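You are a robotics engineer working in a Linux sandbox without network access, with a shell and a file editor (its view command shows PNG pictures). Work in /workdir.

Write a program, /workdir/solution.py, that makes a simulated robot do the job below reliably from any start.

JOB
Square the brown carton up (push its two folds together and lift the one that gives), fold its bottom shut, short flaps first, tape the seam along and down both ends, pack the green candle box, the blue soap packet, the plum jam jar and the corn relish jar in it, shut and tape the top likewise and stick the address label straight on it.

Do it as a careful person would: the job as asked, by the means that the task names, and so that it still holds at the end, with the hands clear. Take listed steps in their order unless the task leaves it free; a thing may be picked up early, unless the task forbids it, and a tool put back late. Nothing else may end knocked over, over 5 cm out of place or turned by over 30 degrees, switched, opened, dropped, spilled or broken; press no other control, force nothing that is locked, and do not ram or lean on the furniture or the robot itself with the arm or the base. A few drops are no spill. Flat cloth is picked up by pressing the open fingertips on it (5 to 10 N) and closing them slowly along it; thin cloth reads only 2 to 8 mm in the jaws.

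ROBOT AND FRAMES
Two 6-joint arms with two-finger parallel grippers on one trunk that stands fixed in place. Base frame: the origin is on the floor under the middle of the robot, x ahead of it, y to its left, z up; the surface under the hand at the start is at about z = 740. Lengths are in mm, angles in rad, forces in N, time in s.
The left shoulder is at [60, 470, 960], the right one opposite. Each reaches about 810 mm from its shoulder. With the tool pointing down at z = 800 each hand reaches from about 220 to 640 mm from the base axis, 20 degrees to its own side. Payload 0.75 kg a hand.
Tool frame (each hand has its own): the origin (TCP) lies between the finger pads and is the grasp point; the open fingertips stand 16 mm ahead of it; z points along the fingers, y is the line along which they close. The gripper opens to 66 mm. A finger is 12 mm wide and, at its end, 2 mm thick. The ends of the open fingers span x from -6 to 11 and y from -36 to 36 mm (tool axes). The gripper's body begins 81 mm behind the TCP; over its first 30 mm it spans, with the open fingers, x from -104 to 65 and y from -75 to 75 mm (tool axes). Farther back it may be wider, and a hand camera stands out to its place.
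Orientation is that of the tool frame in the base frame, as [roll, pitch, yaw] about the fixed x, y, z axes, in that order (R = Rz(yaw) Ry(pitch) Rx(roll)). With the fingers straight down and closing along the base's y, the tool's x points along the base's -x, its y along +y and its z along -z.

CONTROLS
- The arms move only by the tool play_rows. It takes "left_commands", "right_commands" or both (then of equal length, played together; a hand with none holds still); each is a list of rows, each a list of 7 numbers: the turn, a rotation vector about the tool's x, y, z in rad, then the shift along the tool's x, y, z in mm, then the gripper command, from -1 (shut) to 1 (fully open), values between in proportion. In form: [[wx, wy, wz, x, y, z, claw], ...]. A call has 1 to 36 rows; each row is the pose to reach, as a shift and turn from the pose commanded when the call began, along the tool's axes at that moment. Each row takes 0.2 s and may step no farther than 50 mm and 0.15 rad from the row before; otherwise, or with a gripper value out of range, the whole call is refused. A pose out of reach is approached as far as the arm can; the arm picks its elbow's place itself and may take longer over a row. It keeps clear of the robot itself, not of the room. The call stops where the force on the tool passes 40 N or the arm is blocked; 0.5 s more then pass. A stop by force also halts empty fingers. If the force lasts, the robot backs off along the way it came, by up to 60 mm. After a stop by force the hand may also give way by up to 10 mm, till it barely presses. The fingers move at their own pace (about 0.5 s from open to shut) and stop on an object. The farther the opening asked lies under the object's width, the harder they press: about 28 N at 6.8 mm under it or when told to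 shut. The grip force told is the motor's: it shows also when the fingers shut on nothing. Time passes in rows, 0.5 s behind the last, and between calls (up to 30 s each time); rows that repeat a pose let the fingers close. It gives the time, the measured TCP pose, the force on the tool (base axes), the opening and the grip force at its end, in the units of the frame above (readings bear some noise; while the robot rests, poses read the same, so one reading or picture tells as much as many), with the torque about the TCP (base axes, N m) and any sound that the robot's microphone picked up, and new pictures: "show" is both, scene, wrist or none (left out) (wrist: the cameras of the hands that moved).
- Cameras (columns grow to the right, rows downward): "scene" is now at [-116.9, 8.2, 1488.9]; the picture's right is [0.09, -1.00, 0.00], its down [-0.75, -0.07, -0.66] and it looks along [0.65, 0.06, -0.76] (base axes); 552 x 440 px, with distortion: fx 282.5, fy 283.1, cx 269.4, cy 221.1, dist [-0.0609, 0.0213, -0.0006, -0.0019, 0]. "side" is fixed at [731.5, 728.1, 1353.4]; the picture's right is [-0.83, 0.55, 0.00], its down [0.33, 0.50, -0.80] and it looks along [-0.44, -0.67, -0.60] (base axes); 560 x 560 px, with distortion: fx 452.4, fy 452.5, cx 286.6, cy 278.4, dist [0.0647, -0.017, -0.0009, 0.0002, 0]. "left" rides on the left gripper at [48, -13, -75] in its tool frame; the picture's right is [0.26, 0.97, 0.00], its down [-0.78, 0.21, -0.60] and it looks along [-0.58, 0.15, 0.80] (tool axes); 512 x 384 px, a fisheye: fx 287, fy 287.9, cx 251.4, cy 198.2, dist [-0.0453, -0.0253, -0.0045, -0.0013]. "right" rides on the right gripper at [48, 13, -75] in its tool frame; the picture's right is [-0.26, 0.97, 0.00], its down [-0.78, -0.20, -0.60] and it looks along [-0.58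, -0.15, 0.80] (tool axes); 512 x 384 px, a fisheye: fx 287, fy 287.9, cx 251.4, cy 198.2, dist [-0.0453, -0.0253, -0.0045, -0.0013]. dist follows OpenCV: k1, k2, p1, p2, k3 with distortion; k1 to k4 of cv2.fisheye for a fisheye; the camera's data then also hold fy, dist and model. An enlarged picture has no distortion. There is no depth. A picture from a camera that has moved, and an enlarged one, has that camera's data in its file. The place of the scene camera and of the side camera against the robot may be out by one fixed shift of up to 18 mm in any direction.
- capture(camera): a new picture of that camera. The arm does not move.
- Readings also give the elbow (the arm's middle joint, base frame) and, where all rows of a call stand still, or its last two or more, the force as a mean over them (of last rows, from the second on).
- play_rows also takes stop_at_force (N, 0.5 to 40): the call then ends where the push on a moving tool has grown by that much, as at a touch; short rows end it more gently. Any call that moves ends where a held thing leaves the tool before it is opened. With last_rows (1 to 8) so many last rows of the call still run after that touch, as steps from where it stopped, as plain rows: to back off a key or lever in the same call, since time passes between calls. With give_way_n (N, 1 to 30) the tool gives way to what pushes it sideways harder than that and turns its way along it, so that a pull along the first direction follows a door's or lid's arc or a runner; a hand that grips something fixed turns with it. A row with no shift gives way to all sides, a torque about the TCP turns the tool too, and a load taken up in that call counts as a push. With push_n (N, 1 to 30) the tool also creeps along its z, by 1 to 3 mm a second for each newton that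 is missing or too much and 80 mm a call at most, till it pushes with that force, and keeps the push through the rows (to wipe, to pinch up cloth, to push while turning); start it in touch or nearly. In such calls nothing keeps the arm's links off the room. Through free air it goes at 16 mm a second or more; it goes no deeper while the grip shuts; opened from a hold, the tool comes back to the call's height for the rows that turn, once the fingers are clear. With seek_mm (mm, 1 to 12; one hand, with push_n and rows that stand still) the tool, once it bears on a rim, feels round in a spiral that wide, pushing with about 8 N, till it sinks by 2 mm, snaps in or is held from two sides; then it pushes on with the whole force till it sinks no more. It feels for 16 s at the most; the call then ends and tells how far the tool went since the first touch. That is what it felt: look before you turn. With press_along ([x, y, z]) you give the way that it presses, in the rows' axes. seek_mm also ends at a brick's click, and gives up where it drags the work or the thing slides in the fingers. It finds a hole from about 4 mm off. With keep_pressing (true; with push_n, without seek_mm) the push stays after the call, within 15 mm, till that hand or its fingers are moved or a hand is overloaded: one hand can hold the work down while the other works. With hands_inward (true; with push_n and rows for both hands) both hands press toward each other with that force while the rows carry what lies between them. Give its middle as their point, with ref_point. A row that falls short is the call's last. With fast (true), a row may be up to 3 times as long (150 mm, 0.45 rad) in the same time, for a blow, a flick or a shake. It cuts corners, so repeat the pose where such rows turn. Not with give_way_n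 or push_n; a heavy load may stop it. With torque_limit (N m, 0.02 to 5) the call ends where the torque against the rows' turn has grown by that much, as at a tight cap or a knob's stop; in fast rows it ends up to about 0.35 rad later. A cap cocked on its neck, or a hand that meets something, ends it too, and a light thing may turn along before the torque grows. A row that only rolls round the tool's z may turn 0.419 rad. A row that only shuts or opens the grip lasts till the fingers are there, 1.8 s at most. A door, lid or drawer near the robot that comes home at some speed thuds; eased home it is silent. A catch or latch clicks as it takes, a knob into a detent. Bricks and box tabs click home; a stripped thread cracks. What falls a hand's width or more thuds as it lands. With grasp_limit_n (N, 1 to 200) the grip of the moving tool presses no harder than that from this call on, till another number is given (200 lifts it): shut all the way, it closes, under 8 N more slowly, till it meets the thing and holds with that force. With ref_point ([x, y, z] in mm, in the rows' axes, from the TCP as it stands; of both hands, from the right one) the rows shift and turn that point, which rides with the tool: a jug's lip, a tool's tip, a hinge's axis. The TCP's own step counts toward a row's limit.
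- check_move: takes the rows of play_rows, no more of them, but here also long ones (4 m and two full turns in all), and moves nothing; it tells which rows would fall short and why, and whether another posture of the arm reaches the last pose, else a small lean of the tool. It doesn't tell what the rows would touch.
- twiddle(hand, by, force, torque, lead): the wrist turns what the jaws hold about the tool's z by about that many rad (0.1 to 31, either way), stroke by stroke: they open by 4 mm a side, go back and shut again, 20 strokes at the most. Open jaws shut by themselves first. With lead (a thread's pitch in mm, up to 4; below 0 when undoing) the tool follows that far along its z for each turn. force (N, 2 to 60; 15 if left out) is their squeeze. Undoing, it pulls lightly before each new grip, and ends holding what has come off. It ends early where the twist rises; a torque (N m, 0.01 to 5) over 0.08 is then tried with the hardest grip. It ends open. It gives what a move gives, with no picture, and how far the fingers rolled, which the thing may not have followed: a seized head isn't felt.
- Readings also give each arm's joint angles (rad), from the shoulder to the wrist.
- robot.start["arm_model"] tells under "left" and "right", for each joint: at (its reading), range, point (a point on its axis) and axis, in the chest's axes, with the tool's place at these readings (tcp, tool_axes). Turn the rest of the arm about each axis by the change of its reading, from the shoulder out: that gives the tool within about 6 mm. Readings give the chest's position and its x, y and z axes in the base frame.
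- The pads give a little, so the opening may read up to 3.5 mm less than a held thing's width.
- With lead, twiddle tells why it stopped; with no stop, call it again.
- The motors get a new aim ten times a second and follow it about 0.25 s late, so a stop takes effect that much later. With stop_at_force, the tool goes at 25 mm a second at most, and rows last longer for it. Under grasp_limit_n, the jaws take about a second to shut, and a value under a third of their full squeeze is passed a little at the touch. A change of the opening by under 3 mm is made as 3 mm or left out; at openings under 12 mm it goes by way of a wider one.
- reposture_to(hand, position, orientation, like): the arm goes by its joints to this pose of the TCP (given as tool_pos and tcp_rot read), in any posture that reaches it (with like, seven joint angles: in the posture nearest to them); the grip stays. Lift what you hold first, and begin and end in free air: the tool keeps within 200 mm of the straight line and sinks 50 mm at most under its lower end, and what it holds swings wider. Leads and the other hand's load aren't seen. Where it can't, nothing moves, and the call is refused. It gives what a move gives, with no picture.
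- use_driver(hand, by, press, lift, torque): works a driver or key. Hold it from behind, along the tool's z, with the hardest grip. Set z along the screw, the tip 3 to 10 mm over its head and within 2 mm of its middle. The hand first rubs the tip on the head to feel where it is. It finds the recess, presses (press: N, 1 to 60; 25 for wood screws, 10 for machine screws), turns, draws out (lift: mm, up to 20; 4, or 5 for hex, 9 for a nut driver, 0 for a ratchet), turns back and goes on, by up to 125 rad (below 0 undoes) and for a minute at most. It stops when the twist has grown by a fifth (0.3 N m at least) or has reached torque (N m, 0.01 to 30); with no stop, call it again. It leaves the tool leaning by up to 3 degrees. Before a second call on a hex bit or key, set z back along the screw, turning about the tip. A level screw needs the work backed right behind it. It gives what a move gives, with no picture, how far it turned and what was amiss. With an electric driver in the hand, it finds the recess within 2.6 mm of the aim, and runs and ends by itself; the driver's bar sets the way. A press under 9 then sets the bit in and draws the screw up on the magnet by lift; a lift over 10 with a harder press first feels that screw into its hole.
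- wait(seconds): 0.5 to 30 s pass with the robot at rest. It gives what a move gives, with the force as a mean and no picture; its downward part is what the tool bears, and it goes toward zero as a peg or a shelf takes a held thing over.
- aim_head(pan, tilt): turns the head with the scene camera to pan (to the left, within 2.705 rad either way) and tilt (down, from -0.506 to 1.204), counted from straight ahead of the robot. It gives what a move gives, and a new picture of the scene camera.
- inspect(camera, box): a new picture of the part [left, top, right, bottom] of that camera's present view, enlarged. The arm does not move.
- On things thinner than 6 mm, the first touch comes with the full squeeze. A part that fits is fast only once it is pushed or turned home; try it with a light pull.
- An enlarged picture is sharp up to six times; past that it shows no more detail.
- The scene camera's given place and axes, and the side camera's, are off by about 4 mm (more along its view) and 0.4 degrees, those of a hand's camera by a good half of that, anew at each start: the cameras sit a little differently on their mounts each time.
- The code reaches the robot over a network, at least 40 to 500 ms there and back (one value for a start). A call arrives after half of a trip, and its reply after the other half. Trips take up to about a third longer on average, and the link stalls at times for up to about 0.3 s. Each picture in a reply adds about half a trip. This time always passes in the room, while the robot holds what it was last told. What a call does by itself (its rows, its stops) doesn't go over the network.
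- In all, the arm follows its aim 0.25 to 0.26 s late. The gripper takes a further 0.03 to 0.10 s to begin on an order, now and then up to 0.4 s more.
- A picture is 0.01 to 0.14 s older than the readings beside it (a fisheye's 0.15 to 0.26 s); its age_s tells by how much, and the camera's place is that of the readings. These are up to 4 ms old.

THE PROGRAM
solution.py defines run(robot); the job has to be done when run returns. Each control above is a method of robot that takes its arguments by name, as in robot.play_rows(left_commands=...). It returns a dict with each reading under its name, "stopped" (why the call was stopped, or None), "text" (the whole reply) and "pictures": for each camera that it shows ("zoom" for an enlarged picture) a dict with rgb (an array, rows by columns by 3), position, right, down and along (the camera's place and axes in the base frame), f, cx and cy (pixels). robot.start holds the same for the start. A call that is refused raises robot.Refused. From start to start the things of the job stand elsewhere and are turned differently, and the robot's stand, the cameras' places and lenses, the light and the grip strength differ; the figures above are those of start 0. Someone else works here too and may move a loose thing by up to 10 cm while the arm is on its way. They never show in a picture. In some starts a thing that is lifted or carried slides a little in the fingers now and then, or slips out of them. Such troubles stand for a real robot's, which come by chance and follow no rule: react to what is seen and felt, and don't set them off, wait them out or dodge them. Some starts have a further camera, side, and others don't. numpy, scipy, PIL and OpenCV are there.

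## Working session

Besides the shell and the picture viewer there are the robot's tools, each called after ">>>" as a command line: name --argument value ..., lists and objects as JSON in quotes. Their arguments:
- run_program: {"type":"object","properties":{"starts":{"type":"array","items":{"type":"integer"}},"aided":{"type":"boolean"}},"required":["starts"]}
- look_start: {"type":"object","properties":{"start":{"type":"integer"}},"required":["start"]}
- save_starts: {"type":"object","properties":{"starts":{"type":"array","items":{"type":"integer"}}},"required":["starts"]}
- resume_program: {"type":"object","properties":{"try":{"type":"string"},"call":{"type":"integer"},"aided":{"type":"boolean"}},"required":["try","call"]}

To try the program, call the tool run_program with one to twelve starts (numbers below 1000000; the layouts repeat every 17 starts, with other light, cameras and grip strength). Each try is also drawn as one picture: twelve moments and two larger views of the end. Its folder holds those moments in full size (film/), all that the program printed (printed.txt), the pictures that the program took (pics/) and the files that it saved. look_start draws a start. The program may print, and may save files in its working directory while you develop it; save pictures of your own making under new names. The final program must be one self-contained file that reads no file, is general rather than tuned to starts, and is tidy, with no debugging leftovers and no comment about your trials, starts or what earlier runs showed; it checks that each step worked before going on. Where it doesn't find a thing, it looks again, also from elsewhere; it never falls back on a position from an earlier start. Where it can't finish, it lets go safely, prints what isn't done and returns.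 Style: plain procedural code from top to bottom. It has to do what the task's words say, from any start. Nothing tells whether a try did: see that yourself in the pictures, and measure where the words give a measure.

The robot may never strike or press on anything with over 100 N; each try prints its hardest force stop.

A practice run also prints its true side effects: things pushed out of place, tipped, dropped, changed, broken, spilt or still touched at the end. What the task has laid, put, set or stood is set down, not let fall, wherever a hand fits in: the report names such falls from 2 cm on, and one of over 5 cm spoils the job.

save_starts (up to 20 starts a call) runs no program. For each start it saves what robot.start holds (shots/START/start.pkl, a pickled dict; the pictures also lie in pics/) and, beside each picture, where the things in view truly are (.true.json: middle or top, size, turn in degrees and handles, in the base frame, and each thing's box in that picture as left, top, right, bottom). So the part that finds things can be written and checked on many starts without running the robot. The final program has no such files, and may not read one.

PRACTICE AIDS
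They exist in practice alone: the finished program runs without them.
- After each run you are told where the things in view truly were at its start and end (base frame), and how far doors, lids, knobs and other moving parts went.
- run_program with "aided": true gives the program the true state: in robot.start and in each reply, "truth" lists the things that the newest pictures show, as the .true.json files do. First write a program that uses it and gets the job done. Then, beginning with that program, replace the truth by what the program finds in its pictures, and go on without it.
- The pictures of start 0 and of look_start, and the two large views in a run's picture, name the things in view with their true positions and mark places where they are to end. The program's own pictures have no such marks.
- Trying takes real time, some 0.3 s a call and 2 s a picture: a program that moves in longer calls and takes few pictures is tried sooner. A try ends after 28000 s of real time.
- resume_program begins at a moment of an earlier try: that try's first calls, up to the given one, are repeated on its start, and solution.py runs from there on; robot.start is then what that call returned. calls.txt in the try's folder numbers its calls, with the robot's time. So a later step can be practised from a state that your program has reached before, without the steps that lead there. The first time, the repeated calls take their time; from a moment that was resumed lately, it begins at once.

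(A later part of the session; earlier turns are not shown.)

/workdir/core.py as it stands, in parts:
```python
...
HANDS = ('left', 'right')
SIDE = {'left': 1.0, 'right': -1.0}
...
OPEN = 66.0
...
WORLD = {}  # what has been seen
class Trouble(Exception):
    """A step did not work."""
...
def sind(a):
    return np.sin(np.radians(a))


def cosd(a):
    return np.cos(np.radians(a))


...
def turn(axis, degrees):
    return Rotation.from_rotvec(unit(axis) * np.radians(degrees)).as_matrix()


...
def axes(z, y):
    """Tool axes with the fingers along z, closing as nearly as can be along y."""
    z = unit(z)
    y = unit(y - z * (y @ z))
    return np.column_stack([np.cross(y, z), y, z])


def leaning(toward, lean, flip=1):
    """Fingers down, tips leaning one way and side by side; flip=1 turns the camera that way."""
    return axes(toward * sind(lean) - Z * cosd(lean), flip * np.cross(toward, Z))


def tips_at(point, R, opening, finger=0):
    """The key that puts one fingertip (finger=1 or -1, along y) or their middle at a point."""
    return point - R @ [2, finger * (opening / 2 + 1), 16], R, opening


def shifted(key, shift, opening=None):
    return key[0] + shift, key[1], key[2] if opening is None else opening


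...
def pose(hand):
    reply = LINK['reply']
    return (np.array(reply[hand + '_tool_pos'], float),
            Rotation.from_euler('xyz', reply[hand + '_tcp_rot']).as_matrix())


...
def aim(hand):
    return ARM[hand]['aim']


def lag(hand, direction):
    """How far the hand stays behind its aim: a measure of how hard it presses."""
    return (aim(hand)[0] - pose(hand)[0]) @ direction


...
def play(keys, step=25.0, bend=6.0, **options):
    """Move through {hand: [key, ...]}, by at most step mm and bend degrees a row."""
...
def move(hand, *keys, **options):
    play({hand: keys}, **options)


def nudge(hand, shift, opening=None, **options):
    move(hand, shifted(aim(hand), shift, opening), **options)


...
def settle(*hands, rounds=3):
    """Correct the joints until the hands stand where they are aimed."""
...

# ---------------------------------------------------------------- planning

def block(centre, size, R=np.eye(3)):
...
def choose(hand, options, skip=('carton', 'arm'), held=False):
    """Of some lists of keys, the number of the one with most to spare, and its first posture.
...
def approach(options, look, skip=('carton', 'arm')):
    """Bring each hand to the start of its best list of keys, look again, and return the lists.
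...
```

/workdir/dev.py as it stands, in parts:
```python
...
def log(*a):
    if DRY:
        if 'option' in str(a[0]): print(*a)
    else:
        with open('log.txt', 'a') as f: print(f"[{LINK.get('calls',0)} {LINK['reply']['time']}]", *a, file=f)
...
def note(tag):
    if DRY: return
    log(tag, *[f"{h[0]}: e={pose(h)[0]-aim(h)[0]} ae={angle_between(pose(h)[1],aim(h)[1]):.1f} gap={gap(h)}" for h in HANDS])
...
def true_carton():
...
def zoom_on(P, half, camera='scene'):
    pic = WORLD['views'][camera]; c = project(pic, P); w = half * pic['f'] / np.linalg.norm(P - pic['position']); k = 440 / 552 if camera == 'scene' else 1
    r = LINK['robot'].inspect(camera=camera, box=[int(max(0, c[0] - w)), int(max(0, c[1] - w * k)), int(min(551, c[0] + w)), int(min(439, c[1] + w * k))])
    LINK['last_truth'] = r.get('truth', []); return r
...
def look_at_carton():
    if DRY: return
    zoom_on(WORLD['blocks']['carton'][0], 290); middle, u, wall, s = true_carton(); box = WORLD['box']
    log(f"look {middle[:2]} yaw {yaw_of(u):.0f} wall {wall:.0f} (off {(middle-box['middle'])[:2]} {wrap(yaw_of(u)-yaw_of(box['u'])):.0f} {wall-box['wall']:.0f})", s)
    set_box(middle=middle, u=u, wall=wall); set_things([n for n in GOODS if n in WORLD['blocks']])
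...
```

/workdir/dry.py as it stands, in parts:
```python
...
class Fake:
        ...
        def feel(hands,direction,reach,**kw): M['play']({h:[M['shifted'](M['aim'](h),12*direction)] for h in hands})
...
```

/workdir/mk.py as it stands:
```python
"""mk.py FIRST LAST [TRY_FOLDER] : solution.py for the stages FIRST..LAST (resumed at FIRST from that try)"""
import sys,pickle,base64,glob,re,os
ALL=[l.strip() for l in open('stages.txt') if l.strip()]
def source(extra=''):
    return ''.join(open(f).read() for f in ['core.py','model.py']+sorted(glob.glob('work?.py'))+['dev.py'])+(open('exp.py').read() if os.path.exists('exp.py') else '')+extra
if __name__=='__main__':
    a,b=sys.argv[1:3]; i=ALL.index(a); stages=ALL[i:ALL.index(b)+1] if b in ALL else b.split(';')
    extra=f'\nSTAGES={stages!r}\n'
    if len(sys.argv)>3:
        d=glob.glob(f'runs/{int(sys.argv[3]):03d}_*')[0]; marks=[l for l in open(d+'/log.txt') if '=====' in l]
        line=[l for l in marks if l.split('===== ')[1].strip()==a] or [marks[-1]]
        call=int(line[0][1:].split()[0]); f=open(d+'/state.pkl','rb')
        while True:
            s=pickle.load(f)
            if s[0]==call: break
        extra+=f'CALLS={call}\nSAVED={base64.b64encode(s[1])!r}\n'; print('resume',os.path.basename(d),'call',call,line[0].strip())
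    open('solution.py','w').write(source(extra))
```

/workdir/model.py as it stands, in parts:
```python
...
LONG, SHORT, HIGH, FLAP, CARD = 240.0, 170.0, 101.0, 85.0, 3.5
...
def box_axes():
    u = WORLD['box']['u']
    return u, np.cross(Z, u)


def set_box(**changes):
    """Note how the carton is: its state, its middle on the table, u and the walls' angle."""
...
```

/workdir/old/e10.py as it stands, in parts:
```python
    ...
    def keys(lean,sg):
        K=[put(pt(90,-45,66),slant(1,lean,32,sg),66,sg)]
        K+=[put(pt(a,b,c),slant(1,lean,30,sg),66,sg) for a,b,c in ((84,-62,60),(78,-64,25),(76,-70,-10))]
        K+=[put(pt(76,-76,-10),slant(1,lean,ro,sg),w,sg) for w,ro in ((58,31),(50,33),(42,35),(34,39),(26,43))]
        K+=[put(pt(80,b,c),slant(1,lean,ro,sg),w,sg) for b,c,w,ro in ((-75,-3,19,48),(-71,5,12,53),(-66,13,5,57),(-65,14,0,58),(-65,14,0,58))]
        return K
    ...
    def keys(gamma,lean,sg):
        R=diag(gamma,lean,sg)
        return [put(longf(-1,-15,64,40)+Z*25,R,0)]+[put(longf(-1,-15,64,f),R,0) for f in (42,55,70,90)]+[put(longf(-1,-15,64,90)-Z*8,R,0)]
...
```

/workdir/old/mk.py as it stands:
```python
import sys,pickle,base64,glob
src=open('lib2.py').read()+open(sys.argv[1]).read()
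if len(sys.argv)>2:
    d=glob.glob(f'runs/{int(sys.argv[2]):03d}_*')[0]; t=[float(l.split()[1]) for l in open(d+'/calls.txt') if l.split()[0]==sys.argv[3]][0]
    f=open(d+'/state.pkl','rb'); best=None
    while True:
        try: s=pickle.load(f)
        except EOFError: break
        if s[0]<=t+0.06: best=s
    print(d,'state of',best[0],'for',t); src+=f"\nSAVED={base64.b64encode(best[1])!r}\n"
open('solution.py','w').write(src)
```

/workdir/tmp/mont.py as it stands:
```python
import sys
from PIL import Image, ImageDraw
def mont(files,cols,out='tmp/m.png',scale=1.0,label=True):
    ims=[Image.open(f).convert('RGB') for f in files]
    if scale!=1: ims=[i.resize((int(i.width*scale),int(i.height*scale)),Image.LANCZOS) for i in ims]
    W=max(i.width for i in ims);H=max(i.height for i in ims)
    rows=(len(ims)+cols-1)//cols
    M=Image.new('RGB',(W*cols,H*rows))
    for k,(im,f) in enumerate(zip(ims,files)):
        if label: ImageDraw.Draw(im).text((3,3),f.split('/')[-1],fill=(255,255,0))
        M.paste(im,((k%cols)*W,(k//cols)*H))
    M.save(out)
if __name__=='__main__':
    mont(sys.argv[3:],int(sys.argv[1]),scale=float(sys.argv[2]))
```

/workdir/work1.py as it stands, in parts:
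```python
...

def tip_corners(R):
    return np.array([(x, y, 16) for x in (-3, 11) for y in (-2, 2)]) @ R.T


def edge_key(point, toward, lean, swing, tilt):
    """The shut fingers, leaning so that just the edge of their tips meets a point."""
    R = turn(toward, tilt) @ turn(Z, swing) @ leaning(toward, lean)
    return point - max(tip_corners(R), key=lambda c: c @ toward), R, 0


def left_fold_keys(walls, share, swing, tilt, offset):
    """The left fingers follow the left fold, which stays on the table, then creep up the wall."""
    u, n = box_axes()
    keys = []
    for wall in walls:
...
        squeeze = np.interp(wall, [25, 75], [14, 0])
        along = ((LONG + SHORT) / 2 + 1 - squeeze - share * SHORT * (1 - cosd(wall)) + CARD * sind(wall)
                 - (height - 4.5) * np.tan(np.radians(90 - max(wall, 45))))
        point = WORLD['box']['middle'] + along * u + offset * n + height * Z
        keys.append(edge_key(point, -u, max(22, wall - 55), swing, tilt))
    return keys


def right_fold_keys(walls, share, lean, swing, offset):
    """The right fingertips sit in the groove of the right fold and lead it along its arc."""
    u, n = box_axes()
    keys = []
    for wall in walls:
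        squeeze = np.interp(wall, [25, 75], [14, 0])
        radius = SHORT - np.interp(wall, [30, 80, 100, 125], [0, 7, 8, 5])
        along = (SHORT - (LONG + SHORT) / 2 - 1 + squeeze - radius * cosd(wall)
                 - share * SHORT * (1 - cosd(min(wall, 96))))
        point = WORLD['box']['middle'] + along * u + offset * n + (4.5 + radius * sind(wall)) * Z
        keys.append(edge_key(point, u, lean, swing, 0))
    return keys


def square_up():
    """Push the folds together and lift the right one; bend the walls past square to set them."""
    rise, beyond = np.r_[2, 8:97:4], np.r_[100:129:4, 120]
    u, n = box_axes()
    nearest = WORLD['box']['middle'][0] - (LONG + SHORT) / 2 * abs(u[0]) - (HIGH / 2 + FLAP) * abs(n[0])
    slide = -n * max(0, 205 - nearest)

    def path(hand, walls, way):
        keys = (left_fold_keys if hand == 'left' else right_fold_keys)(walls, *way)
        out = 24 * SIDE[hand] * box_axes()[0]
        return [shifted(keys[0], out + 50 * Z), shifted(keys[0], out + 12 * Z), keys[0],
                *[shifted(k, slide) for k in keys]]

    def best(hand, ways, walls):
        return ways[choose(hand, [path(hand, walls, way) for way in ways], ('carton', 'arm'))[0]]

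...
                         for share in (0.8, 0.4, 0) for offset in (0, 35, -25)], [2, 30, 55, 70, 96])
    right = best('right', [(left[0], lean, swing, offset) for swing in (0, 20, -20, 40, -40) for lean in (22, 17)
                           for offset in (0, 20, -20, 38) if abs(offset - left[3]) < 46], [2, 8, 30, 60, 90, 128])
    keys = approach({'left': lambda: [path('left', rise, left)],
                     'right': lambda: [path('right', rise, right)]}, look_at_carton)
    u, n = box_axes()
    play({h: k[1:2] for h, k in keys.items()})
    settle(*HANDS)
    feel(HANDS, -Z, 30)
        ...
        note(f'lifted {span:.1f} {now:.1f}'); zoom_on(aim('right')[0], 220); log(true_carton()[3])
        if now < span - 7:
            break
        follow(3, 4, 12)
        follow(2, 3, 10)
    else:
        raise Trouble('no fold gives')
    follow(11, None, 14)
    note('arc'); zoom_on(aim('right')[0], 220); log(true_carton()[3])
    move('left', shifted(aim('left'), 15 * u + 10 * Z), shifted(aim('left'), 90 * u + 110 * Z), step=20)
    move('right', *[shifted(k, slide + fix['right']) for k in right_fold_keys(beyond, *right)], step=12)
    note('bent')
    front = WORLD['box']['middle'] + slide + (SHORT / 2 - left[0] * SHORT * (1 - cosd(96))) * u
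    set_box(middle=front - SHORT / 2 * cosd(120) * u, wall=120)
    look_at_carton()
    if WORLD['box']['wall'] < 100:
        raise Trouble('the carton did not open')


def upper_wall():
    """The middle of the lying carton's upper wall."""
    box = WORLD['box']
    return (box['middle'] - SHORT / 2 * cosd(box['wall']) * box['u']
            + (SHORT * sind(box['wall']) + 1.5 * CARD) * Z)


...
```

```bash
cd /workdir && for s in 3 5 9; do cut -c1-210 runs/065_start$s/log.txt | grep -v option; echo; done
```

```text
[0 0.0] ===== survey
[5 7.7] ===== square_up
[8 20.7] look [415.  -79.9] yaw 90 wall 2 (off [0.  0.1] 0 2) tilt=0 z=[740.0, 743.0] bbf=0 btf=0 bw=178 fbf=0 lbf=0 ltf=0 lw=2 rbf=-0
[26 38.0] squeezed l: e=[ 6.1 11.3  1.4] ae=0.8 gap=0.0 r: e=[  5.5 -11.4  -1. ] ae=1.1 gap=0.0
[27 40.2] lifted 407.4 390.5 l: e=[8.2 8.8 1.5] ae=0.9 gap=0.0 r: e=[ 3.7 -7.1  2.3] ae=0.9 gap=0.0
[28 40.2] tilt=0 z=[740.0, 744.0] bbf=0 btf=0 bw=147 fbf=0 lbf=0 ltf=0 lw=33 rbf=-0
[29 44.4] arc l: e=[ 5.8  6.7 -4.4] ae=1.1 gap=0.0 r: e=[ 6.2 -1.7  8.6] ae=2.0 gap=0.0
[30 44.4] tilt=9 z=[740.0, 779.0] bbf=0 bw=83 fbf=0 lbf=0 ltf=0 lw=97 rbf=-0 rtf=-0 rw=97
[32 49.5] bent l: e=[0.3 2.2 0.3] ae=0.4 gap=0.0 r: e=[ 2.6 -3.1  2.6] ae=0.6 gap=0.0
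[33 49.5] look [431.5 -89.6] yaw 96 wall 113 (off [16.5 13.1] 6 -7) tilt=0 z=[740.0, 744.0] bbf=0 bw=67 fbf=0 lbf=0 ltf=0 lw=113 rbf=-0 rtf=-0 rw=113
[33 49.5] ===== stand_up
[35 52.0] look [426.8 -75. ] yaw 91 wall 100 (off [-4.7 14.6] -5 -14) tilt=0 z=[740.0, 744.0] bbf=0 btf=0 bw=80 lbf=0 ltf=0 lw=100 rbf=-0 rtf=-0 rw=100
[42 58.6] look [426.  -72.9] yaw 90 wall 94 (off [-0.8  2.1] -1 -5) tilt=0 z=[740.0, 744.0] bbf=0 btf=0 bw=86 lbf=0 ltf=0 lw=94 rbf=-0 rtf=-0 rw=94
[42 58.6] TROUBLE the carton fell shut again
[43 58.6] END tilt=0 z=[740.0, 744.0] bbf=0 btf=0 bw=86 fbf=0 ftf=0 lbf=0 ltf=0 lw=94 rtf=-0

[0 0.0] ===== survey
[5 2.8] ===== square_up
[9 19.7] look [315.   20.1] yaw 90 wall 2 (off [0.  0.1] 0 2) tilt=0 z=[740.0, 743.0] bw=178 ftf=0 lbf=0 ltf=0 lw=2 rbf=-0 rtf=-0 rw=2
[27 39.3] squeezed l: e=[5.1 8.3 0.4] ae=1.0 gap=0.0 r: e=[ -0.1 -11.8  -6.4] ae=1.7 gap=0.0
[28 41.7] lifted 406.0 405.9 l: e=[11.8 17.5  0.1] ae=2.0 gap=0.0 r: e=[  0.7 -13.5  -5.3] ae=1.6 gap=0.0
[29 41.7] tilt=12 z=[740.0, 795.0] bw=178 ftf=-0 lbf=0 ltf=0 lw=2 rbf=-0 rtf=-0 rw=2
[33 50.0] squeezed l: e=[5.1 9.9 0.5] ae=1.0 gap=0.0 r: e=[ -0.3 -10.2  -3.7] ae=1.2 gap=0.0
[34 52.4] lifted 406.0 391.1 l: e=[ 8.4 10.   0.3] ae=1.2 gap=0.0 r: e=[ 2.7 -4.8  0.5] ae=0.7 gap=0.0
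[35 52.4] tilt=0 z=[740.0, 745.0] bw=146 ftf=-0 lbf=0 ltf=0 lw=34 rbf=0 rtf=-0 rw=34
[36 56.7] arc l: e=[ 6.5  7.3 -2.9] ae=1.4 gap=0.0 r: e=[0.3 3.9 5.8] ae=1.4 gap=0.0
[37 56.7] tilt=10 z=[740.0, 785.0] btf=0 bw=81 ftf=-0 lbf=0 ltf=0 lw=99 rbf=0 rtf=-0 rw=99
[39 62.1] bent l: e=[1.7 2.  0.8] ae=0.8 gap=0.0 r: e=[-2.8 -0.4 -1.4] ae=0.5 gap=0.0
[40 62.1] look [344.8  18.9] yaw 86 wall 108 (off [ 4.3 21.6] -4 -12) tilt=0 z=[740.0, 744.0] bbf=0 btf=0 bw=72 lbf=0 ltf=0 lw=108 rbf=0 rtf=-0 rw=108
[40 62.1] ===== stand_up
[42 65.7] look [344.9  40.9] yaw 86 wall 89 (off [ 0. 22.] 0 -19) tilt=0 z=[740.0, 743.0] bbf=0 btf=0 bw=91 lbf=0 ltf=0 lw=89 rbf=0 rtf=-0 rw=89
[48 72.0] look [344.7  39.2] yaw 86 wall 87 (off [-0.1 -1.8] 0 -1) tilt=0 z=[740.0, 744.0] bbf=0 btf=0 bw=93 lbf=0 ltf=0 lw=87 rbf=0 rtf=-0 rw=87
[48 72.0] TROUBLE the carton fell shut again
[49 72.0] END tilt=0 z=[740.0, 744.0] bbf=0 btf=0 bw=93 lbf=0 ltf=0 lw=87 rbf=0 rtf=-0 rw=87

[0 0.0] ===== survey
[5 7.9] ===== square_up
[8 19.4] look [ 438.3 -162.3] yaw 71 wall 2 (off [0. 0.] 0 2) tilt=0 z=[740.0, 743.0] bbf=0 btf=0 bw=178 fbf=0 ftf=0 lbf=0 ltf=0 lw=2 rbf=-0
[24 33.4] squeezed l: e=[11.2 13.8  2. ] ae=1.2 gap=0.0 r: e=[-0.3 -6.5 -0. ] ae=0.8 gap=0.0
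[25 35.6] lifted 408.0 396.1 l: e=[10.5 11.9  1.7] ae=1.5 gap=0.0 r: e=[-0.3 -5.8  1.8] ae=0.6 gap=0.0
[26 35.6] tilt=2 z=[740.0, 751.0] btf=0 bw=152 ftf=0 lbf=0 ltf=0 lw=28 rbf=-0 rtf=-0 rw=28
[27 39.5] arc l: e=[-0.9  1.7 -2.7] ae=0.5 gap=0.0 r: e=[ 5.5 -4.  12.5] ae=2.0 gap=0.0
[28 39.5] tilt=0 z=[740.0, 743.0] bbf=0 btf=0 bw=89 lbf=0 ltf=0 lw=91 rbf=-0 rtf=-0 rw=91
[30 44.3] bent l: e=[-0.   1.8 -3.5] ae=0.6 gap=0.0 r: e=[ 4.5 -3.9  9.9] ae=1.7 gap=0.0
[31 44.3] look [486.9 -41.6] yaw 68 wall 116 (off [7.1 0.2] -3 -4) tilt=0 z=[740.0, 743.0] bbf=0 btf=0 bw=64 lbf=0 ltf=0 lw=116 rbf=-0 rtf=-0 rw=116
[31 44.3] ===== stand_up
[33 48.1] look [486.8 -41.9] yaw 68 wall 116 (off [-0.2 -0.4] 0 -0) tilt=0 z=[740.0, 743.0] bbf=0 btf=0 bw=64 lbf=0 ltf=0 lw=116 rbf=-0 rtf=-0 rw=116
[40 54.1] look [488.8 -42.2] yaw 67 wall 116 (off [ 2.  -0.3] -1 1) tilt=0 z=[740.0, 744.0] bbf=0 btf=0 bw=64 lbf=0 ltf=0 lw=116 rbf=-0 rtf=-0 rw=116
[43 65.0] look [488.9 -42. ] yaw 67 wall 117 (off [0.1 0.2] 0 0) tilt=0 z=[740.0, 744.0] bbf=0 btf=0 bw=63 fbf=0 lbf=0 ltf=0 lw=117 rbf=0 rw=117
[49 71.1] pinched l: e=[4.9 2.2 5.8] ae=1.4 gap=0.0 r: e=[ 0.7 -0.  -5. ] ae=0.9 gap=2.8
[52 84.2] hanging l: e=[-0.5  1.  -1.7] ae=0.9 gap=0.0 r: e=[ 0.5 -1.8  1.5] ae=0.3 gap=2.6
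[56 88.7] look [377.3   1.8] yaw 37 wall 70 (off [-6.  -3.2] 2 -2) tilt=115 z=[886.0, 979.0] bbf=-0 btf=1 bw=110 fbf=0 lbf=0 lw=70 rbf=-0 rtf=0 rw=70
[56 88.7] ===== end
[57 88.7] END tilt=115 z=[886.0, 979.0] bbf=-0 btf=1 bw=110 fbf=0 lbf=0 lw=70 rbf=-0 rtf=0 rw=70
```

View /workdir/runs/065_start9/film.png

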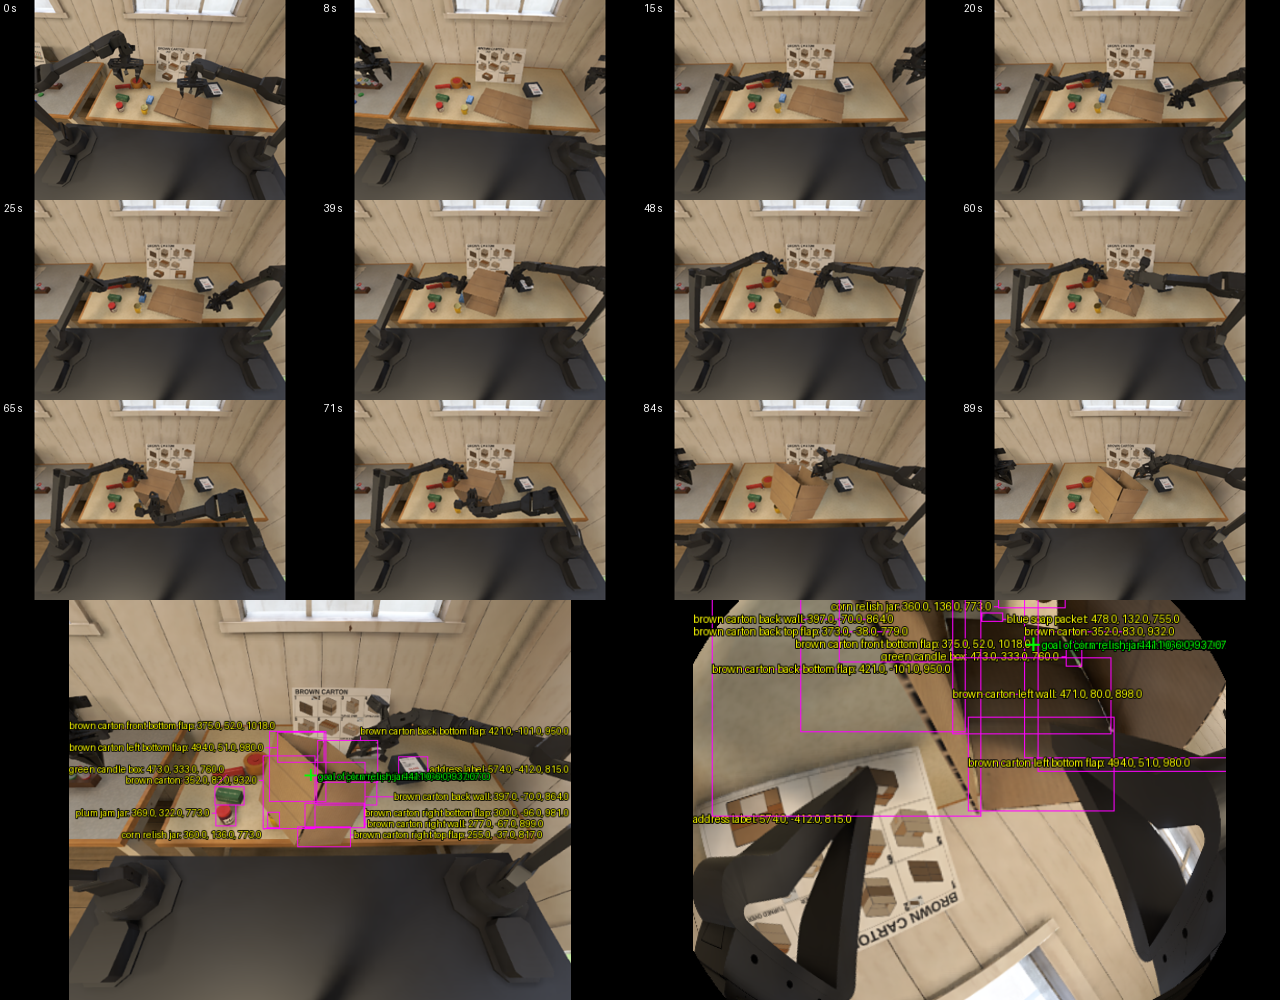

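```bash
cd /workdir && export OMP_NUM_THREADS=1 && python3 - <<'E'
s=open('work1.py').read()
s=s.replace('''    """The left fingers follow the left fold, which stays on the table, then creep up the wall."""
''','''    """The left fingertips follow the left fold, which stays on the table."""
''')
s=s.replace('''        height = np.interp(wall, [50, 70, 96], [4.5, 16, 45])
        squeeze = np.interp(wall, [25, 75], [14, 0])
        along = ((LONG + SHORT) / 2 + 1 - squeeze - share * SHORT * (1 - cosd(wall)) + CARD * sind(wall)
                 - (height - 4.5) * np.tan(np.radians(90 - max(wall, 45))))
        point = WORLD['box']['middle'] + along * u + offset * n + height * Z
        keys.append(edge_key(point, -u, max(22, wall - 55), swing, tilt))
''','''        squeeze = np.interp(wall, [25, 75], [14, 4])
        along = (LONG + SHORT) / 2 + 1 - squeeze - share * SHORT * (1 - cosd(wall))
        point = WORLD['box']['middle'] + along * u + offset * n + np.interp(wall, [40, 88], [4.5, 7]) * Z
        keys.append(edge_key(point, -u, max(22, wall - 56), swing, tilt))
''')
s=s.replace("np.interp(wall, [30, 80, 100, 125], [0, 7, 8, 5])","np.interp(wall, [30, 80], [0, 10])")
s=s.replace("min(wall, 96)","min(wall, 88)").replace("cosd(96)","cosd(88)").replace("[2, 30, 55, 70, 96]","[2, 30, 55, 70, 88]")
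s=s.replace("np.r_[2, 8:97:4], np.r_[100:129:4, 120]","np.r_[2, 8:89:4], np.r_[92:129:4, 120]")
s=s.replace('''    note('arc'); zoom_on''','''    fix['right'] += bear_down('right', 12)
    note('arc'); zoom_on''')
s=s.replace('''    note('bent')
''','''    note('bent')
    bear_down('right', 8)
''')
open('work1.py','w').write(s)
s=open('core.py').read()
s=s.replace('''# ---------------------------------------------------------------- planning
''','''def bear_down(hand, press, most=12):
    """Lower or raise the aim until the hand trails it by press mm; return the change."""
    change = 0
    for _ in range(3):
        step = np.clip(change + press - lag(hand, -Z), -most, most) - change
        if abs(step) < 2:
            break
        nudge(hand, -step * Z, step=5)
        change += step
    return -change * Z


# ---------------------------------------------------------------- planning
''')
open('core.py','w').write(s)
E
python3 dry.py 2>&1 | grep -v "0/1 " | grep -v "^---" | cut -c1-200 | head -70; python3 mk.py survey fold_long_flaps
```

```text
   square_up left option 29/81 margin 0.50 q4 0.58 elbow 1.55 {'blue soap packet': -3}
   square_up right option 30/40 margin 0.43 q4 1.01 elbow 0.95 {'feeder': 1}
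   square_up left option 0/81 margin 0.37 q4 0.43 elbow 1.27 {'blue soap packet': 4}
   square_up right option 23/40 margin 0.48 q4 0.43 elbow 1.55 {'feeder': -3}
   square_up right option 25/30 margin 0.16 q4 0.19 elbow 1.66 {'feeder': -19}
   square_up left option 37/81 margin 0.41 q4 0.57 elbow 1.35 {'plum jam jar': 4}
   square_up left option 18/81 margin 0.38 q4 0.38 elbow 1.45 {'blue soap packet': 5, 'corn relish jar': 0}
   square_up left option 29/81 margin 0.44 q4 0.48 elbow 1.43 {'plum jam jar': -10}
```

>>> run_program --starts '[3,5]' --aided true

```text
start 3: the program ran to its end; ended at 61 s after 44 calls; force stops 0; side effects: farm carton back is still touched; picture: runs/066_start3/film.png
truly, at the start (base frame, mm): brown carton middle [415.0, 5.0, 742.0], turned -90.0 degrees; green candle box middle [415.0, 325.0, 760.0], turned 98.0 degrees; brown carton inside top [370.0, 5.0, 828.0], turned -90.0 degrees; blue soap packet middle [410.0, 198.0, 755.0], turned -4.0 degrees; plum jam jar middle [311.0, 368.0, 773.0], turned 159.0 degrees; corn relish jar middle [305.0, 205.0, 773.0], turned -90.0 degrees; address label middle [495.0, -400.0, 815.0], turned -90.0 degrees; red tape gun middle [550.0, 306.0, 769.0], turned -82.0 degrees; brown carton front bottom flap middle [321.0, 5.0, 742.0], turned to 0.0 degrees (shut 90.0, open 0.0); brown carton left bottom flap middle [325.0, 40.0, 749.0], turned to 0.0 degrees (shut 90.0, open 0.0); brown carton back bottom flap middle [321.0, -165.0, 752.0], turned to 0.0 degrees (shut 90.0, open 0.0); brown carton left wall middle [415.0, 40.0, 749.0], turned to 2.0 degrees (shut 90.0, open 0.0); brown carton back wall middle [415.0, -165.0, 752.0], turned to 178.0 degrees (shut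 90.0, open 0.0); brown carton left top flap middle [505.0, 40.0, 749.0], turned to 0.0 degrees (shut 90.0, open 0.0); brown carton front top flap middle [509.0, 5.0, 742.0], turned to 0.0 degrees (shut 90.0, open 0.0); brown carton back top flap middle [509.0, -165.0, 752.0], turned to 0.0 degrees (shut 90.0, open 0.0)
truly, at the end (base frame, mm): brown carton middle [450.0, -18.0, 742.0], turned -92.0 degrees; green candle box middle [415.0, 325.0, 760.0], turned 98.0 degrees; brown carton inside top [406.0, -17.0, 828.0], turned -92.0 degrees; blue soap packet middle [410.0, 198.0, 755.0], turned -4.0 degrees; plum jam jar middle [311.0, 368.0, 773.0], turned 159.0 degrees; corn relish jar middle [305.0, 205.0, 773.0], turned -90.0 degrees; address label middle [495.0, -400.0, 815.0], turned -90.0 degrees; brown carton back wall middle [449.0, -59.0, 910.0], turned to 104.1 degrees (shut 90.0, open 0.0); brown carton left wall middle [454.0, 83.0, 827.0], turned to 75.9 degrees (shut 90.0, open 0.0); brown carton right bottom flap middle [356.0, -158.0, 826.0], turned to 0.1 degrees (shut 90.0, open 0.0); brown carton right wall middle [446.0, -160.0, 826.0], turned to 75.9 degrees (shut 90.0, open 0.0); brown carton back top flap middle [543.0, -62.0, 910.0], turned to 0.2 degrees (shut 90.0, open 0.0); brown carton back bottom flap middle [355.0, -56.0, 910.0], turned to 0.2 degrees (shut 90.0, open 0.0); brown carton left top flap middle [544.0, 80.0, 827.0], turned to 0.0 degrees (shut 90.0, open 0.0); brown carton left bottom flap middle [364.0, 86.0, 827.0], turned to 0.1 degrees (shut 90.0, open 0.0); brown carton right top flap middle [536.0, -163.0, 826.0], turned to 0.0 degrees (shut 90.0, open 0.0)
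truly, parts that move: brown carton front bottom flap turns from 90 (shut) to 0 (open) degrees: 0 at the start, 0 to 0 on the way, 0 at the end; brown carton left bottom flap turns from 90 (shut) to 0 (open) degrees: 0 at the start, 0 to 0.1 on the way, 0.1 at the end; brown carton back bottom flap turns from 90 (shut) to 0 (open) degrees: 0 at the start, 0 to 0.2 on the way, 0.2 at the end; brown carton left wall turns from 90 (shut) to 0 (open) degrees: 2 at the start, 2 to 122 on the way, 75.9 at the end; brown carton back wall turns from 90 (shut) to 0 (open) degrees: 178 at the start, 58 to 178 on the way, 104.1 at the end; brown carton left top flap turns from 90 (shut) to 0 (open) degrees: 0 at the start, 0 to 0 on the way, 0 at the end; brown carton front top flap turns from 90 (shut) to 0 (open) degrees: 0 at the start, 0 to 0.1 on the way, 0.1 at the end; brown carton back top flap turns from 90 (shut) to 0 (open) degrees: 0 at the start, 0 to 0.2 on the way, 0.2 at the end
TROUBLE in stand_up the carton fell shut again ['stand_up:675']

start 5: the program ran to its end; ended at 54 s after 36 calls; force stops 0; side effects: farm carton right is still touched; picture: runs/066_start5/film.png
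truly, at the start (base frame, mm): brown carton middle [315.0, 105.0, 742.0], turned -90.0 degrees; green candle box middle [301.0, 426.0, 760.0], turned 119.0 degrees; brown carton inside top [270.0, 105.0, 828.0], turned -90.0 degrees; blue soap packet middle [302.0, 311.0, 755.0], turned -111.0 degrees; plum jam jar middle [205.0, 405.0, 773.0], turned -90.0 degrees; corn relish jar middle [205.0, 305.0, 773.0], turned -90.0 degrees; address label middle [395.0, -300.0, 815.0], turned -90.0 degrees; label feeder middle [421.0, -300.0, 777.0], turned -90.0 degrees; red tape gun middle [450.0, 406.0, 769.0], turned -82.0 degrees
truly, at the end (base frame, mm): brown carton middle [343.0, 56.0, 742.0], turned -92.0 degrees; green candle box middle [301.0, 426.0, 760.0], turned 119.0 degrees; brown carton inside top [298.0, 58.0, 828.0], turned -92.0 degrees; blue soap packet middle [302.0, 311.0, 755.0], turned -111.0 degrees; plum jam jar middle [205.0, 405.0, 773.0], turned -90.0 degrees; corn relish jar middle [205.0, 305.0, 773.0], turned -90.0 degrees; address label middle [395.0, -300.0, 815.0], turned -90.0 degrees; brown carton left wall middle [346.0, 179.0, 829.0], turned to 90.3 degrees (shut 90.0, open 0.0); brown carton right wall middle [339.0, -65.0, 829.0], turned to 90.3 degrees (shut 90.0, open 0.0); brown carton left top flap middle [436.0, 176.0, 829.0], turned to 0.0 degrees (shut 90.0, open 0.0); brown carton right bottom flap middle [249.0, -62.0, 829.0], turned to -0.0 degrees (shut 90.0, open 0.0); brown carton right top flap middle [429.0, -67.0, 829.0], turned to -0.0 degrees (shut 90.0, open 0.0); brown carton left bottom flap middle [256.0, 181.0, 829.0], turned to 0.0 degrees (shut 90.0, open 0.0); brown carton back wall middle [343.0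, 58.0, 915.0], turned to 89.7 degrees (shut 90.0, open 0.0); brown carton back bottom flap middle [249.0, 60.0, 915.0], turned to 0.0 degrees (shut 90.0, open 0.0); brown carton back top flap middle [437.0, 55.0, 915.0], turned to 0.0 degrees (shut 90.0, open 0.0)
truly, parts that move: brown carton left wall turns from 90 (shut) to 0 (open) degrees: 2 at the start, 2 to 107.7 on the way, 90.3 at the end; brown carton left top flap turns from 90 (shut) to 0 (open) degrees: 0 at the start, 0 to 0 on the way, 0 at the end; brown carton left bottom flap turns from 90 (shut) to 0 (open) degrees: 0 at the start, 0 to 0 on the way, 0 at the end; brown carton front top flap turns from 90 (shut) to 0 (open) degrees: 0 at the start, 0 to 0 on the way, -0 at the end; brown carton front bottom flap turns from 90 (shut) to 0 (open) degrees: 0 at the start, 0 to 0 on the way, 0 at the end; brown carton back wall turns from 90 (shut) to 0 (open) degrees: 178 at the start, 72.3 to 178 on the way, 89.7 at the end; brown carton back top flap turns from 90 (shut) to 0 (open) degrees: 0 at the start, 0 to 0 on the way, 0 at the end; brown carton back bottom flap turns from 90 (shut) to 0 (open) degrees: 0 at the start, 0 to 0 on the way, 0 at the end
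TROUBLE in square_up the carton did not open ['square_up:632']
```

```bash
cd /workdir && for s in 3 5; do cut -c1-190 runs/066_start$s/log.txt | grep -v option; echo; done
```

```text
[0 0.0] ===== survey
[5 7.7] ===== square_up
[8 20.7] look [415.  -79.9] yaw 90 wall 2 (off [0.  0.1] 0 2) tilt=0 z=[740.0, 743.0] bbf=0 btf=0 bw=178 fbf=0 lbf=0 ltf=0 lw=2 rbf=-0
[20 33.0] squeezed l: e=[ 4.9 10.3  1. ] ae=0.7 gap=0.0 r: e=[  5.3 -11.9  -0.6] ae=0.9 gap=0.0
[21 35.2] lifted 406.8 390.2 l: e=[7.8 9.4 1.2] ae=0.9 gap=0.0 r: e=[ 4.9 -8.6  3. ] ae=0.8 gap=0.0
[22 35.2] tilt=0 z=[740.0, 744.0] bbf=0 btf=0 bw=146 fbf=0 lbf=0 ltf=0 lw=34 rbf=-0
[24 39.7] arc l: e=[7.5 5.7 1.4] ae=0.9 gap=0.0 r: e=[ 4.1 -0.4 12.3] ae=1.9 gap=0.0
[25 39.7] tilt=1 z=[740.0, 748.0] bbf=0 bw=92 fbf=-0 lbf=0 ltf=0 lw=88 rbf=-0 rtf=0 rw=88
[27 45.4] bent l: e=[-0.3  4.7  0. ] ae=0.5 gap=0.0 r: e=[ 2.5 -2.8  2.2] ae=0.7 gap=0.0
[30 47.5] look [435.1 -77.1] yaw 95 wall 122 (off [20.1  6.6] 5 2) tilt=0 z=[740.0, 743.0] bbf=0 bw=58 fbf=0 lbf=0 ltf=0 lw=122 rbf=-0 rtf=0 rw=122
[30 47.5] ===== stand_up
[32 50.1] look [450.4  -9.4] yaw 88 wall 118 (off [15.3 67.7] -7 -4) tilt=39 z=[740.0, 894.0] bbf=0 bw=62 fbf=0 lbf=0 ltf=0 lw=118 rbf=0 rtf=0 rw=118
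[34 52.1] look [449.4 -37.5] yaw 88 wall 77 (off [ -1.  -28.1] 0 -40) tilt=0 z=[740.0, 744.0] bbf=0 btf=0 bw=103 lbf=0 ltf=0 lw=77 rbf=0 rtf=0 rw=77
[36 54.2] look [449.4 -37.5] yaw 88 wall 77 (off [0. 0.] 0 0) tilt=0 z=[740.0, 744.0] bbf=0 btf=0 bw=103 lbf=0 ltf=0 lw=77 rbf=0 rtf=0 rw=77
[43 60.7] look [449.3 -38.7] yaw 88 wall 76 (off [-0.1 -1.2] 0 -2) tilt=0 z=[740.0, 743.0] bbf=0 btf=0 bw=104 lbf=0 ltf=0 lw=76 rbf=0 rtf=0 rw=76
[43 60.7] TROUBLE the carton fell shut again
[44 60.7] END tilt=0 z=[740.0, 743.0] bbf=0 btf=0 bw=104 ftf=0 lbf=0 ltf=0 lw=76 rtf=0 rw=76

[0 0.0] ===== survey
[5 2.8] ===== square_up
[9 19.9] look [315.   20.1] yaw 90 wall 2 (off [0.  0.1] 0 2) tilt=0 z=[740.0, 743.0] bw=178 ftf=0 lbf=0 ltf=0 lw=2 rbf=-0 rtf=-0 rw=2
[25 37.9] squeezed l: e=[3.7 9.5 0.4] ae=0.7 gap=0.0 r: e=[  0.  -11.1  -1.4] ae=1.4 gap=0.0
[26 40.2] lifted 406.3 392.7 l: e=[ 9.6 11.7  0.3] ae=1.4 gap=0.0 r: e=[ 1.8 -7.5  0. ] ae=1.0 gap=0.0
[27 40.2] tilt=0 z=[740.0, 745.0] bw=147 ftf=-0 lbf=0 ltf=0 lw=33 rbf=-0 rtf=-0 rw=33
[29 45.1] arc l: e=[ 6.3  7.6 -0.7] ae=1.0 gap=0.0 r: e=[ 1.2  4.2 11.9] ae=1.8 gap=0.0
[30 45.1] tilt=1 z=[740.0, 749.0] bbf=0 bw=91 ftf=-0 lbf=0 ltf=0 lw=89 rbf=-0 rtf=-0 rw=89
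[32 50.9] bent l: e=[-0.2  2.7 -3. ] ae=0.3 gap=0.0 r: e=[-2.9  0.5 -0.5] ae=0.5 gap=0.0
[35 53.0] look [343.   56.4] yaw 88 wall 90 (off [ 2.5 40.1] -2 -30) tilt=0 z=[740.0, 743.0] bbf=0 btf=0 bw=90 lbf=0 ltf=0 lw=90 rbf=-0 rtf=-0 rw=90
[35 53.0] TROUBLE the carton did not open
[36 53.0] END tilt=0 z=[740.0, 743.0] bbf=0 btf=0 bw=90 lbf=0 ltf=0 lw=90 rbf=-0 rtf=-0 rw=90
```

```bash
cd /workdir && ls runs/066_start3/pics/*.png runs/066_start5/pics/*.png | tr '\n' ' '; python3 tmp/mont.py 3 0.75 $(ls runs/066_start3/pics/*zoom.png | sed -n '5,8p') $(ls runs/066_start5/pics/*zoom.png | sed -n '5,6p')
```

```text
runs/066_start3/pics/000_left.png runs/066_start3/pics/000_right.png runs/066_start3/pics/000_scene.png runs/066_start3/pics/000_side.png runs/066_start3/pics/004_scene.png runs/066_start3/pics/005_zoom.png runs/066_start3/pics/006_zoom.png runs/066_start3/pics/011_zoom.png runs/066_start3/pics/027_zoom.png runs/066_start3/pics/031_zoom.png runs/066_start3/pics/037_zoom.png runs/066_start3/pics/039_zoom.png runs/066_start3/pics/042_zoom.png runs/066_start3/pics/044_zoom.png runs/066_start3/pics/052_zoom.png runs/066_start3/pics/053_zoom.png runs/066_start5/pics/000_left.png runs/066_start5/pics/000_right.png runs/066_start5/pics/000_scene.png runs/066_start5/pics/000_side.png runs/066_start5/pics/003_scene.png runs/066_start5/pics/004_zoom.png runs/066_start5/pics/005_zoom.png runs/066_start5/pics/011_zoom.png runs/066_start5/pics/032_zoom.png runs/066_start5/pics/036_zoom.png runs/066_start5/pics/042_zoom.png runs/066_start5/pics/043_zoom.png 
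```

View /workdir/tmp/m.png

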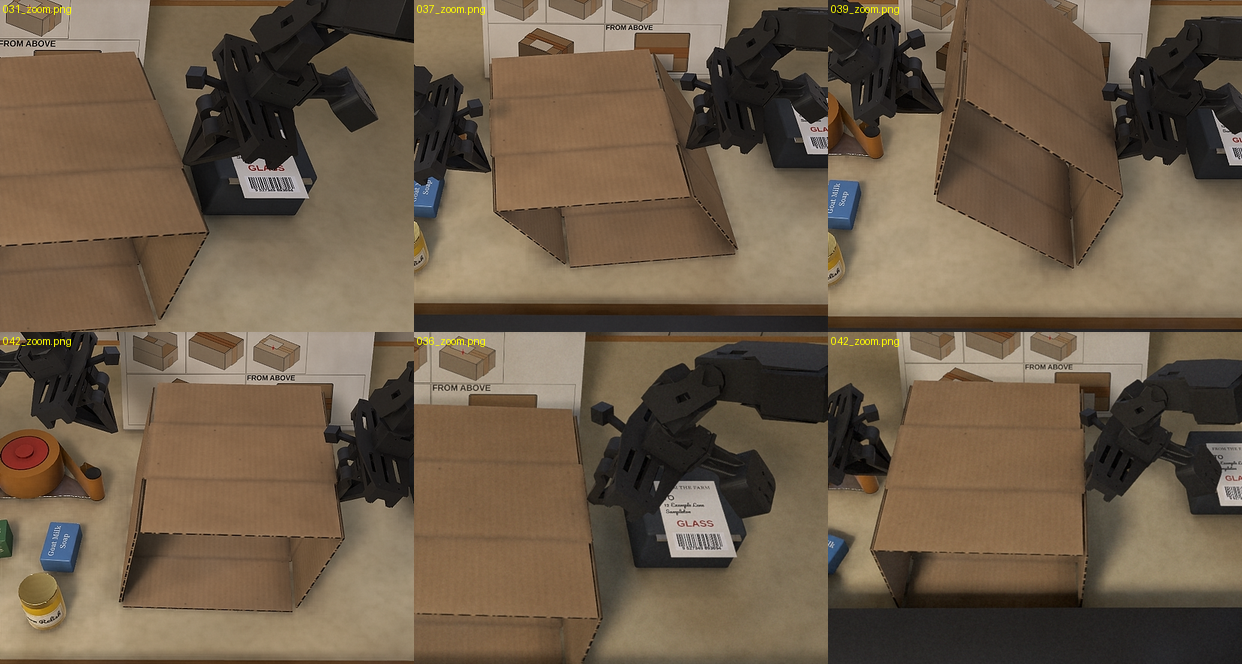

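```bash
cd /workdir && export OMP_NUM_THREADS=1 && python3 - <<'E'
s=open('work1.py').read()
a=s.index('def tip_corners'); b=s.index('def upper_wall')
new='''def left_fold_keys(walls, share, swing, tilt, offset):
    """The edge of the shut left fingertips follows the left fold, which stays on the table."""
    u, n = box_axes()
    keys = []
    for wall in walls:
        squeeze = np.interp(wall, [25, 75], [14, 4])
        along = (LONG + SHORT) / 2 + 1 - squeeze - share * SHORT * (1 - cosd(wall))
        point = WORLD['box']['middle'] + along * u + offset * n + np.interp(wall, [40, 88], [6, 8.5]) * Z
        R = turn(u, -tilt) @ turn(Z, swing) @ leaning(-u, max(22, wall - 56))
        keys.append((point - R @ [11, 0, 16], R, 0))
    return keys


def right_fold_keys(walls, share, offset, flip):
    """The outer right fingertip sits in the groove of the right fold and leads it along its arc.

    From square on, the inner fingertip presses on top and the outer one lies behind the wall.
    """
    u, n = box_axes()

    def key(wall, radius, inward, up, lean, opening, finger):
        along = (SHORT - (LONG + SHORT) / 2 - 1 - radius * cosd(wall)
                 - share * SHORT * (1 - cosd(min(wall, 88))) + inward)
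        point = WORLD['box']['middle'] + along * u + offset * n + (4.5 + radius * sind(wall) + up) * Z
        return tips_at(point, axes(u * sind(lean) - Z * cosd(lean), flip * u), opening, finger * flip)

    keys = []
    for wall in walls:
        if wall <= 88:
            keys.append(key(wall, SHORT - np.interp(wall, [30, 80], [0, 6]),
                            np.interp(wall, [25, 75], [13, 0]), 0, 12, 54, -1))
        elif wall <= 91:
            keys.append(key(88, SHORT, 55, -8, 25 * (wall == 91), 54 if wall == 89 else OPEN, 1))
        else:
            keys.append(key(wall, SHORT, 55 - 28 * np.tan(np.radians(wall - 90)), -7, 25, OPEN, 1))
    return keys


def square_up():
    """Push the folds together and lift the right one; bend the walls past square to set them."""
    rise, grip, beyond = np.r_[2, 8:89:4], [89, 90, 90, 91], np.r_[92:129:4, 120]

    def slide():
        u, n = box_axes()
        nearest = WORLD['box']['middle'][0] - (LONG + SHORT) / 2 * abs(u[0]) - (HIGH / 2 + FLAP) * abs(n[0])
        return -n * max(0, 205 - nearest)

    def path(hand, walls, way):
        keys = (left_fold_keys if hand == 'left' else right_fold_keys)(walls, *way)
        out = 24 * SIDE[hand] * box_axes()[0]
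        return [shifted(keys[0], out + 50 * Z), shifted(keys[0], out + 8 * Z), keys[0],
                *[shifted(k, slide()) for k in keys]]

    def best(hand, ways, walls):
        return ways[choose(hand, [path(hand, walls, way) for way in ways])[0]]

    left = best('left', [(share, swing, tilt, offset) for swing in (0, -20, 20) for tilt in (0, 20, 35)
                         for share in (0.8, 0.4, 0) for offset in (0, 35, -25)], [2, 30, 55, 70, 88])
    right = best('right', [(left[0], offset, flip) for offset in (0, 20, -20, 38, -38) for flip in (1, -1)
                           if abs(offset - left[3]) < 46], [2, 8, 30, 60, 88, 91, 128])
    keys = approach({'left': lambda: [path('left', rise, left)],
                     'right': lambda: [path('right', [*rise, *grip, *beyond], right)]}, look_at_carton)
    u, fix, moved = box_axes()[0], {}, slide()

    def follow(first, last, step, out=0, up=0):
        play({h: [shifted(key, fix.get(h, 0) + out * SIDE[h] * u + up * Z) for key in k[first:last]]
              for h, k in keys.items()}, step=step)
        return np.linalg.norm(pose('left')[0] - pose('right')[0])

    def feel_table(at_key):
        follow(at_key, at_key + 1, 20, 24, 6)
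        settle(*HANDS)
        feel(HANDS, -Z, 30)
        fix.update({h: Z * ((pose(h)[0] - k[at_key][0])[2] + (10.2 if h == 'right' else -0.5))
                    for h, k in keys.items()})
        follow(at_key, at_key + 1, 5, 22)

    if moved.any():
        feel_table(2)
        follow(2, 4, 6, 5)
    for change in (0, 2, -2):
        feel_table(3)
        fix['right'] += change * Z
        span = follow(3, 4, 5)
        note('squeezed')
        now = follow(4, 11, 12)
        note(f'lifted {span:.1f} {now:.1f}'); zoom_on(aim('right')[0], 220); log(true_carton()[3])
        if now < span - 7:
            break
        follow(3, 4, 12)
    else:
        raise Trouble('no fold gives')
    square = 3 + len(rise)
    follow(11, square, 14)
    note('arc')
    move('right', shifted(keys['right'][square], fix['right']), step=8, bend=4)
    fix['right'] += bear_down('right', 11)
    move('right', *[shifted(k, fix['right']) for k in keys['right'][square + 1:square + 4]], step=8, bend=4)
    fix['right'] += bear_down('right', 11)
    note('caged'); zoom_on(aim('right')[0], 220); log(true_carton()[3])
    move('left', shifted(aim('left'), 15 * u + 10 * Z), shifted(aim('left'), 90 * u + 110 * Z), step=20)
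    move('right', *[shifted(k, fix['right']) for k in keys['right'][square + 4:]], step=12)
    note('bent')
    front = WORLD['box']['middle'] + moved + (SHORT / 2 - left[0] * SHORT * (1 - cosd(88))) * u
    set_box(middle=front - SHORT / 2 * cosd(120) * u, wall=120)
    look_at_carton()
    if WORLD['box']['wall'] < 100:
        raise Trouble('the carton did not open')


'''
open('work1.py','w').write(s[:a]+new+s[b:])
E
python3 dry.py 2>&1 | grep -v "0/1 " | cut -c1-200 | head -70; python3 mk.py survey fold_long_flaps
```

```text
--- 0: 31 calls 48.0 s, cpu 1
   square_up left option 29/81 margin 0.50 q4 0.58 elbow 1.54 {'blue soap packet': -1}
TROUBLE in square_up no fold gives ['square_up:630']
--- 1: 27 calls 43.8 s, cpu 1
   square_up left option 0/81 margin 0.49 q4 0.57 elbow 1.52 {'blue soap packet': 3}
TROUBLE in square_up no fold gives ['square_up:630']
--- 2: 27 calls 44.4 s, cpu 1
TROUBLE in square_up no fold gives ['square_up:630']
--- 3: 27 calls 45.2 s, cpu 0
   square_up left option 1/81 margin 0.39 q4 0.53 elbow 1.31 {'blue soap packet': 4}
TROUBLE in square_up no fold gives ['square_up:630']
--- 4: 31 calls 48.8 s, cpu 1
TROUBLE in square_up no fold gives ['square_up:630']
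--- 5: 31 calls 44.8 s, cpu 1
TROUBLE in square_up no fold gives ['square_up:630']
--- 6: 31 calls 51.8 s, cpu 0
   square_up left option 0/81 margin 0.37 q4 0.44 elbow 1.26 {'blue soap packet': 2}
TROUBLE in square_up no fold gives ['square_up:630']
--- 7: 27 calls 44.4 s, cpu 0
TROUBLE in square_up no fold gives ['square_up:630']
--- 8: 28 calls 48.6 s, cpu 0
TROUBLE in square_up no fold gives ['square_up:630']
--- 9: 27 calls 45.2 s, cpu 0
   square_up left option 14/81 margin 0.07 q4 0.69 elbow 0.67 {}
TROUBLE in square_up no fold gives ['square_up:630']
--- 10: 27 calls 45.2 s, cpu 1
   square_up right option 6/10 margin 0.74 q4 0.61 elbow 1.52 {'feeder': -14}
TROUBLE in square_up no fold gives ['square_up:630']
--- 11: 31 calls 49.8 s, cpu 0
   square_up right option 2/8 margin 0.66 q4 0.60 elbow 1.48 {'feeder': -22}
TROUBLE in square_up no fold gives ['square_up:630']
--- 12: 27 calls 43.6 s, cpu 0
TROUBLE in square_up no fold gives ['square_up:630']
--- 13: 60 calls 161.1 s, cpu 2
--- 14: 32 calls 56.6 s, cpu 1
TROUBLE in square_up no fold gives ['square_up:630']
--- 15: 31 calls 48.4 s, cpu 1
   square_up left option 29/81 margin 0.44 q4 0.49 elbow 1.42 {'plum jam jar': -8}
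TROUBLE in square_up no fold gives ['square_up:630']
--- 16: 27 calls 43.2 s, cpu 1
TROUBLE in square_up no fold gives ['square_up:630']
```

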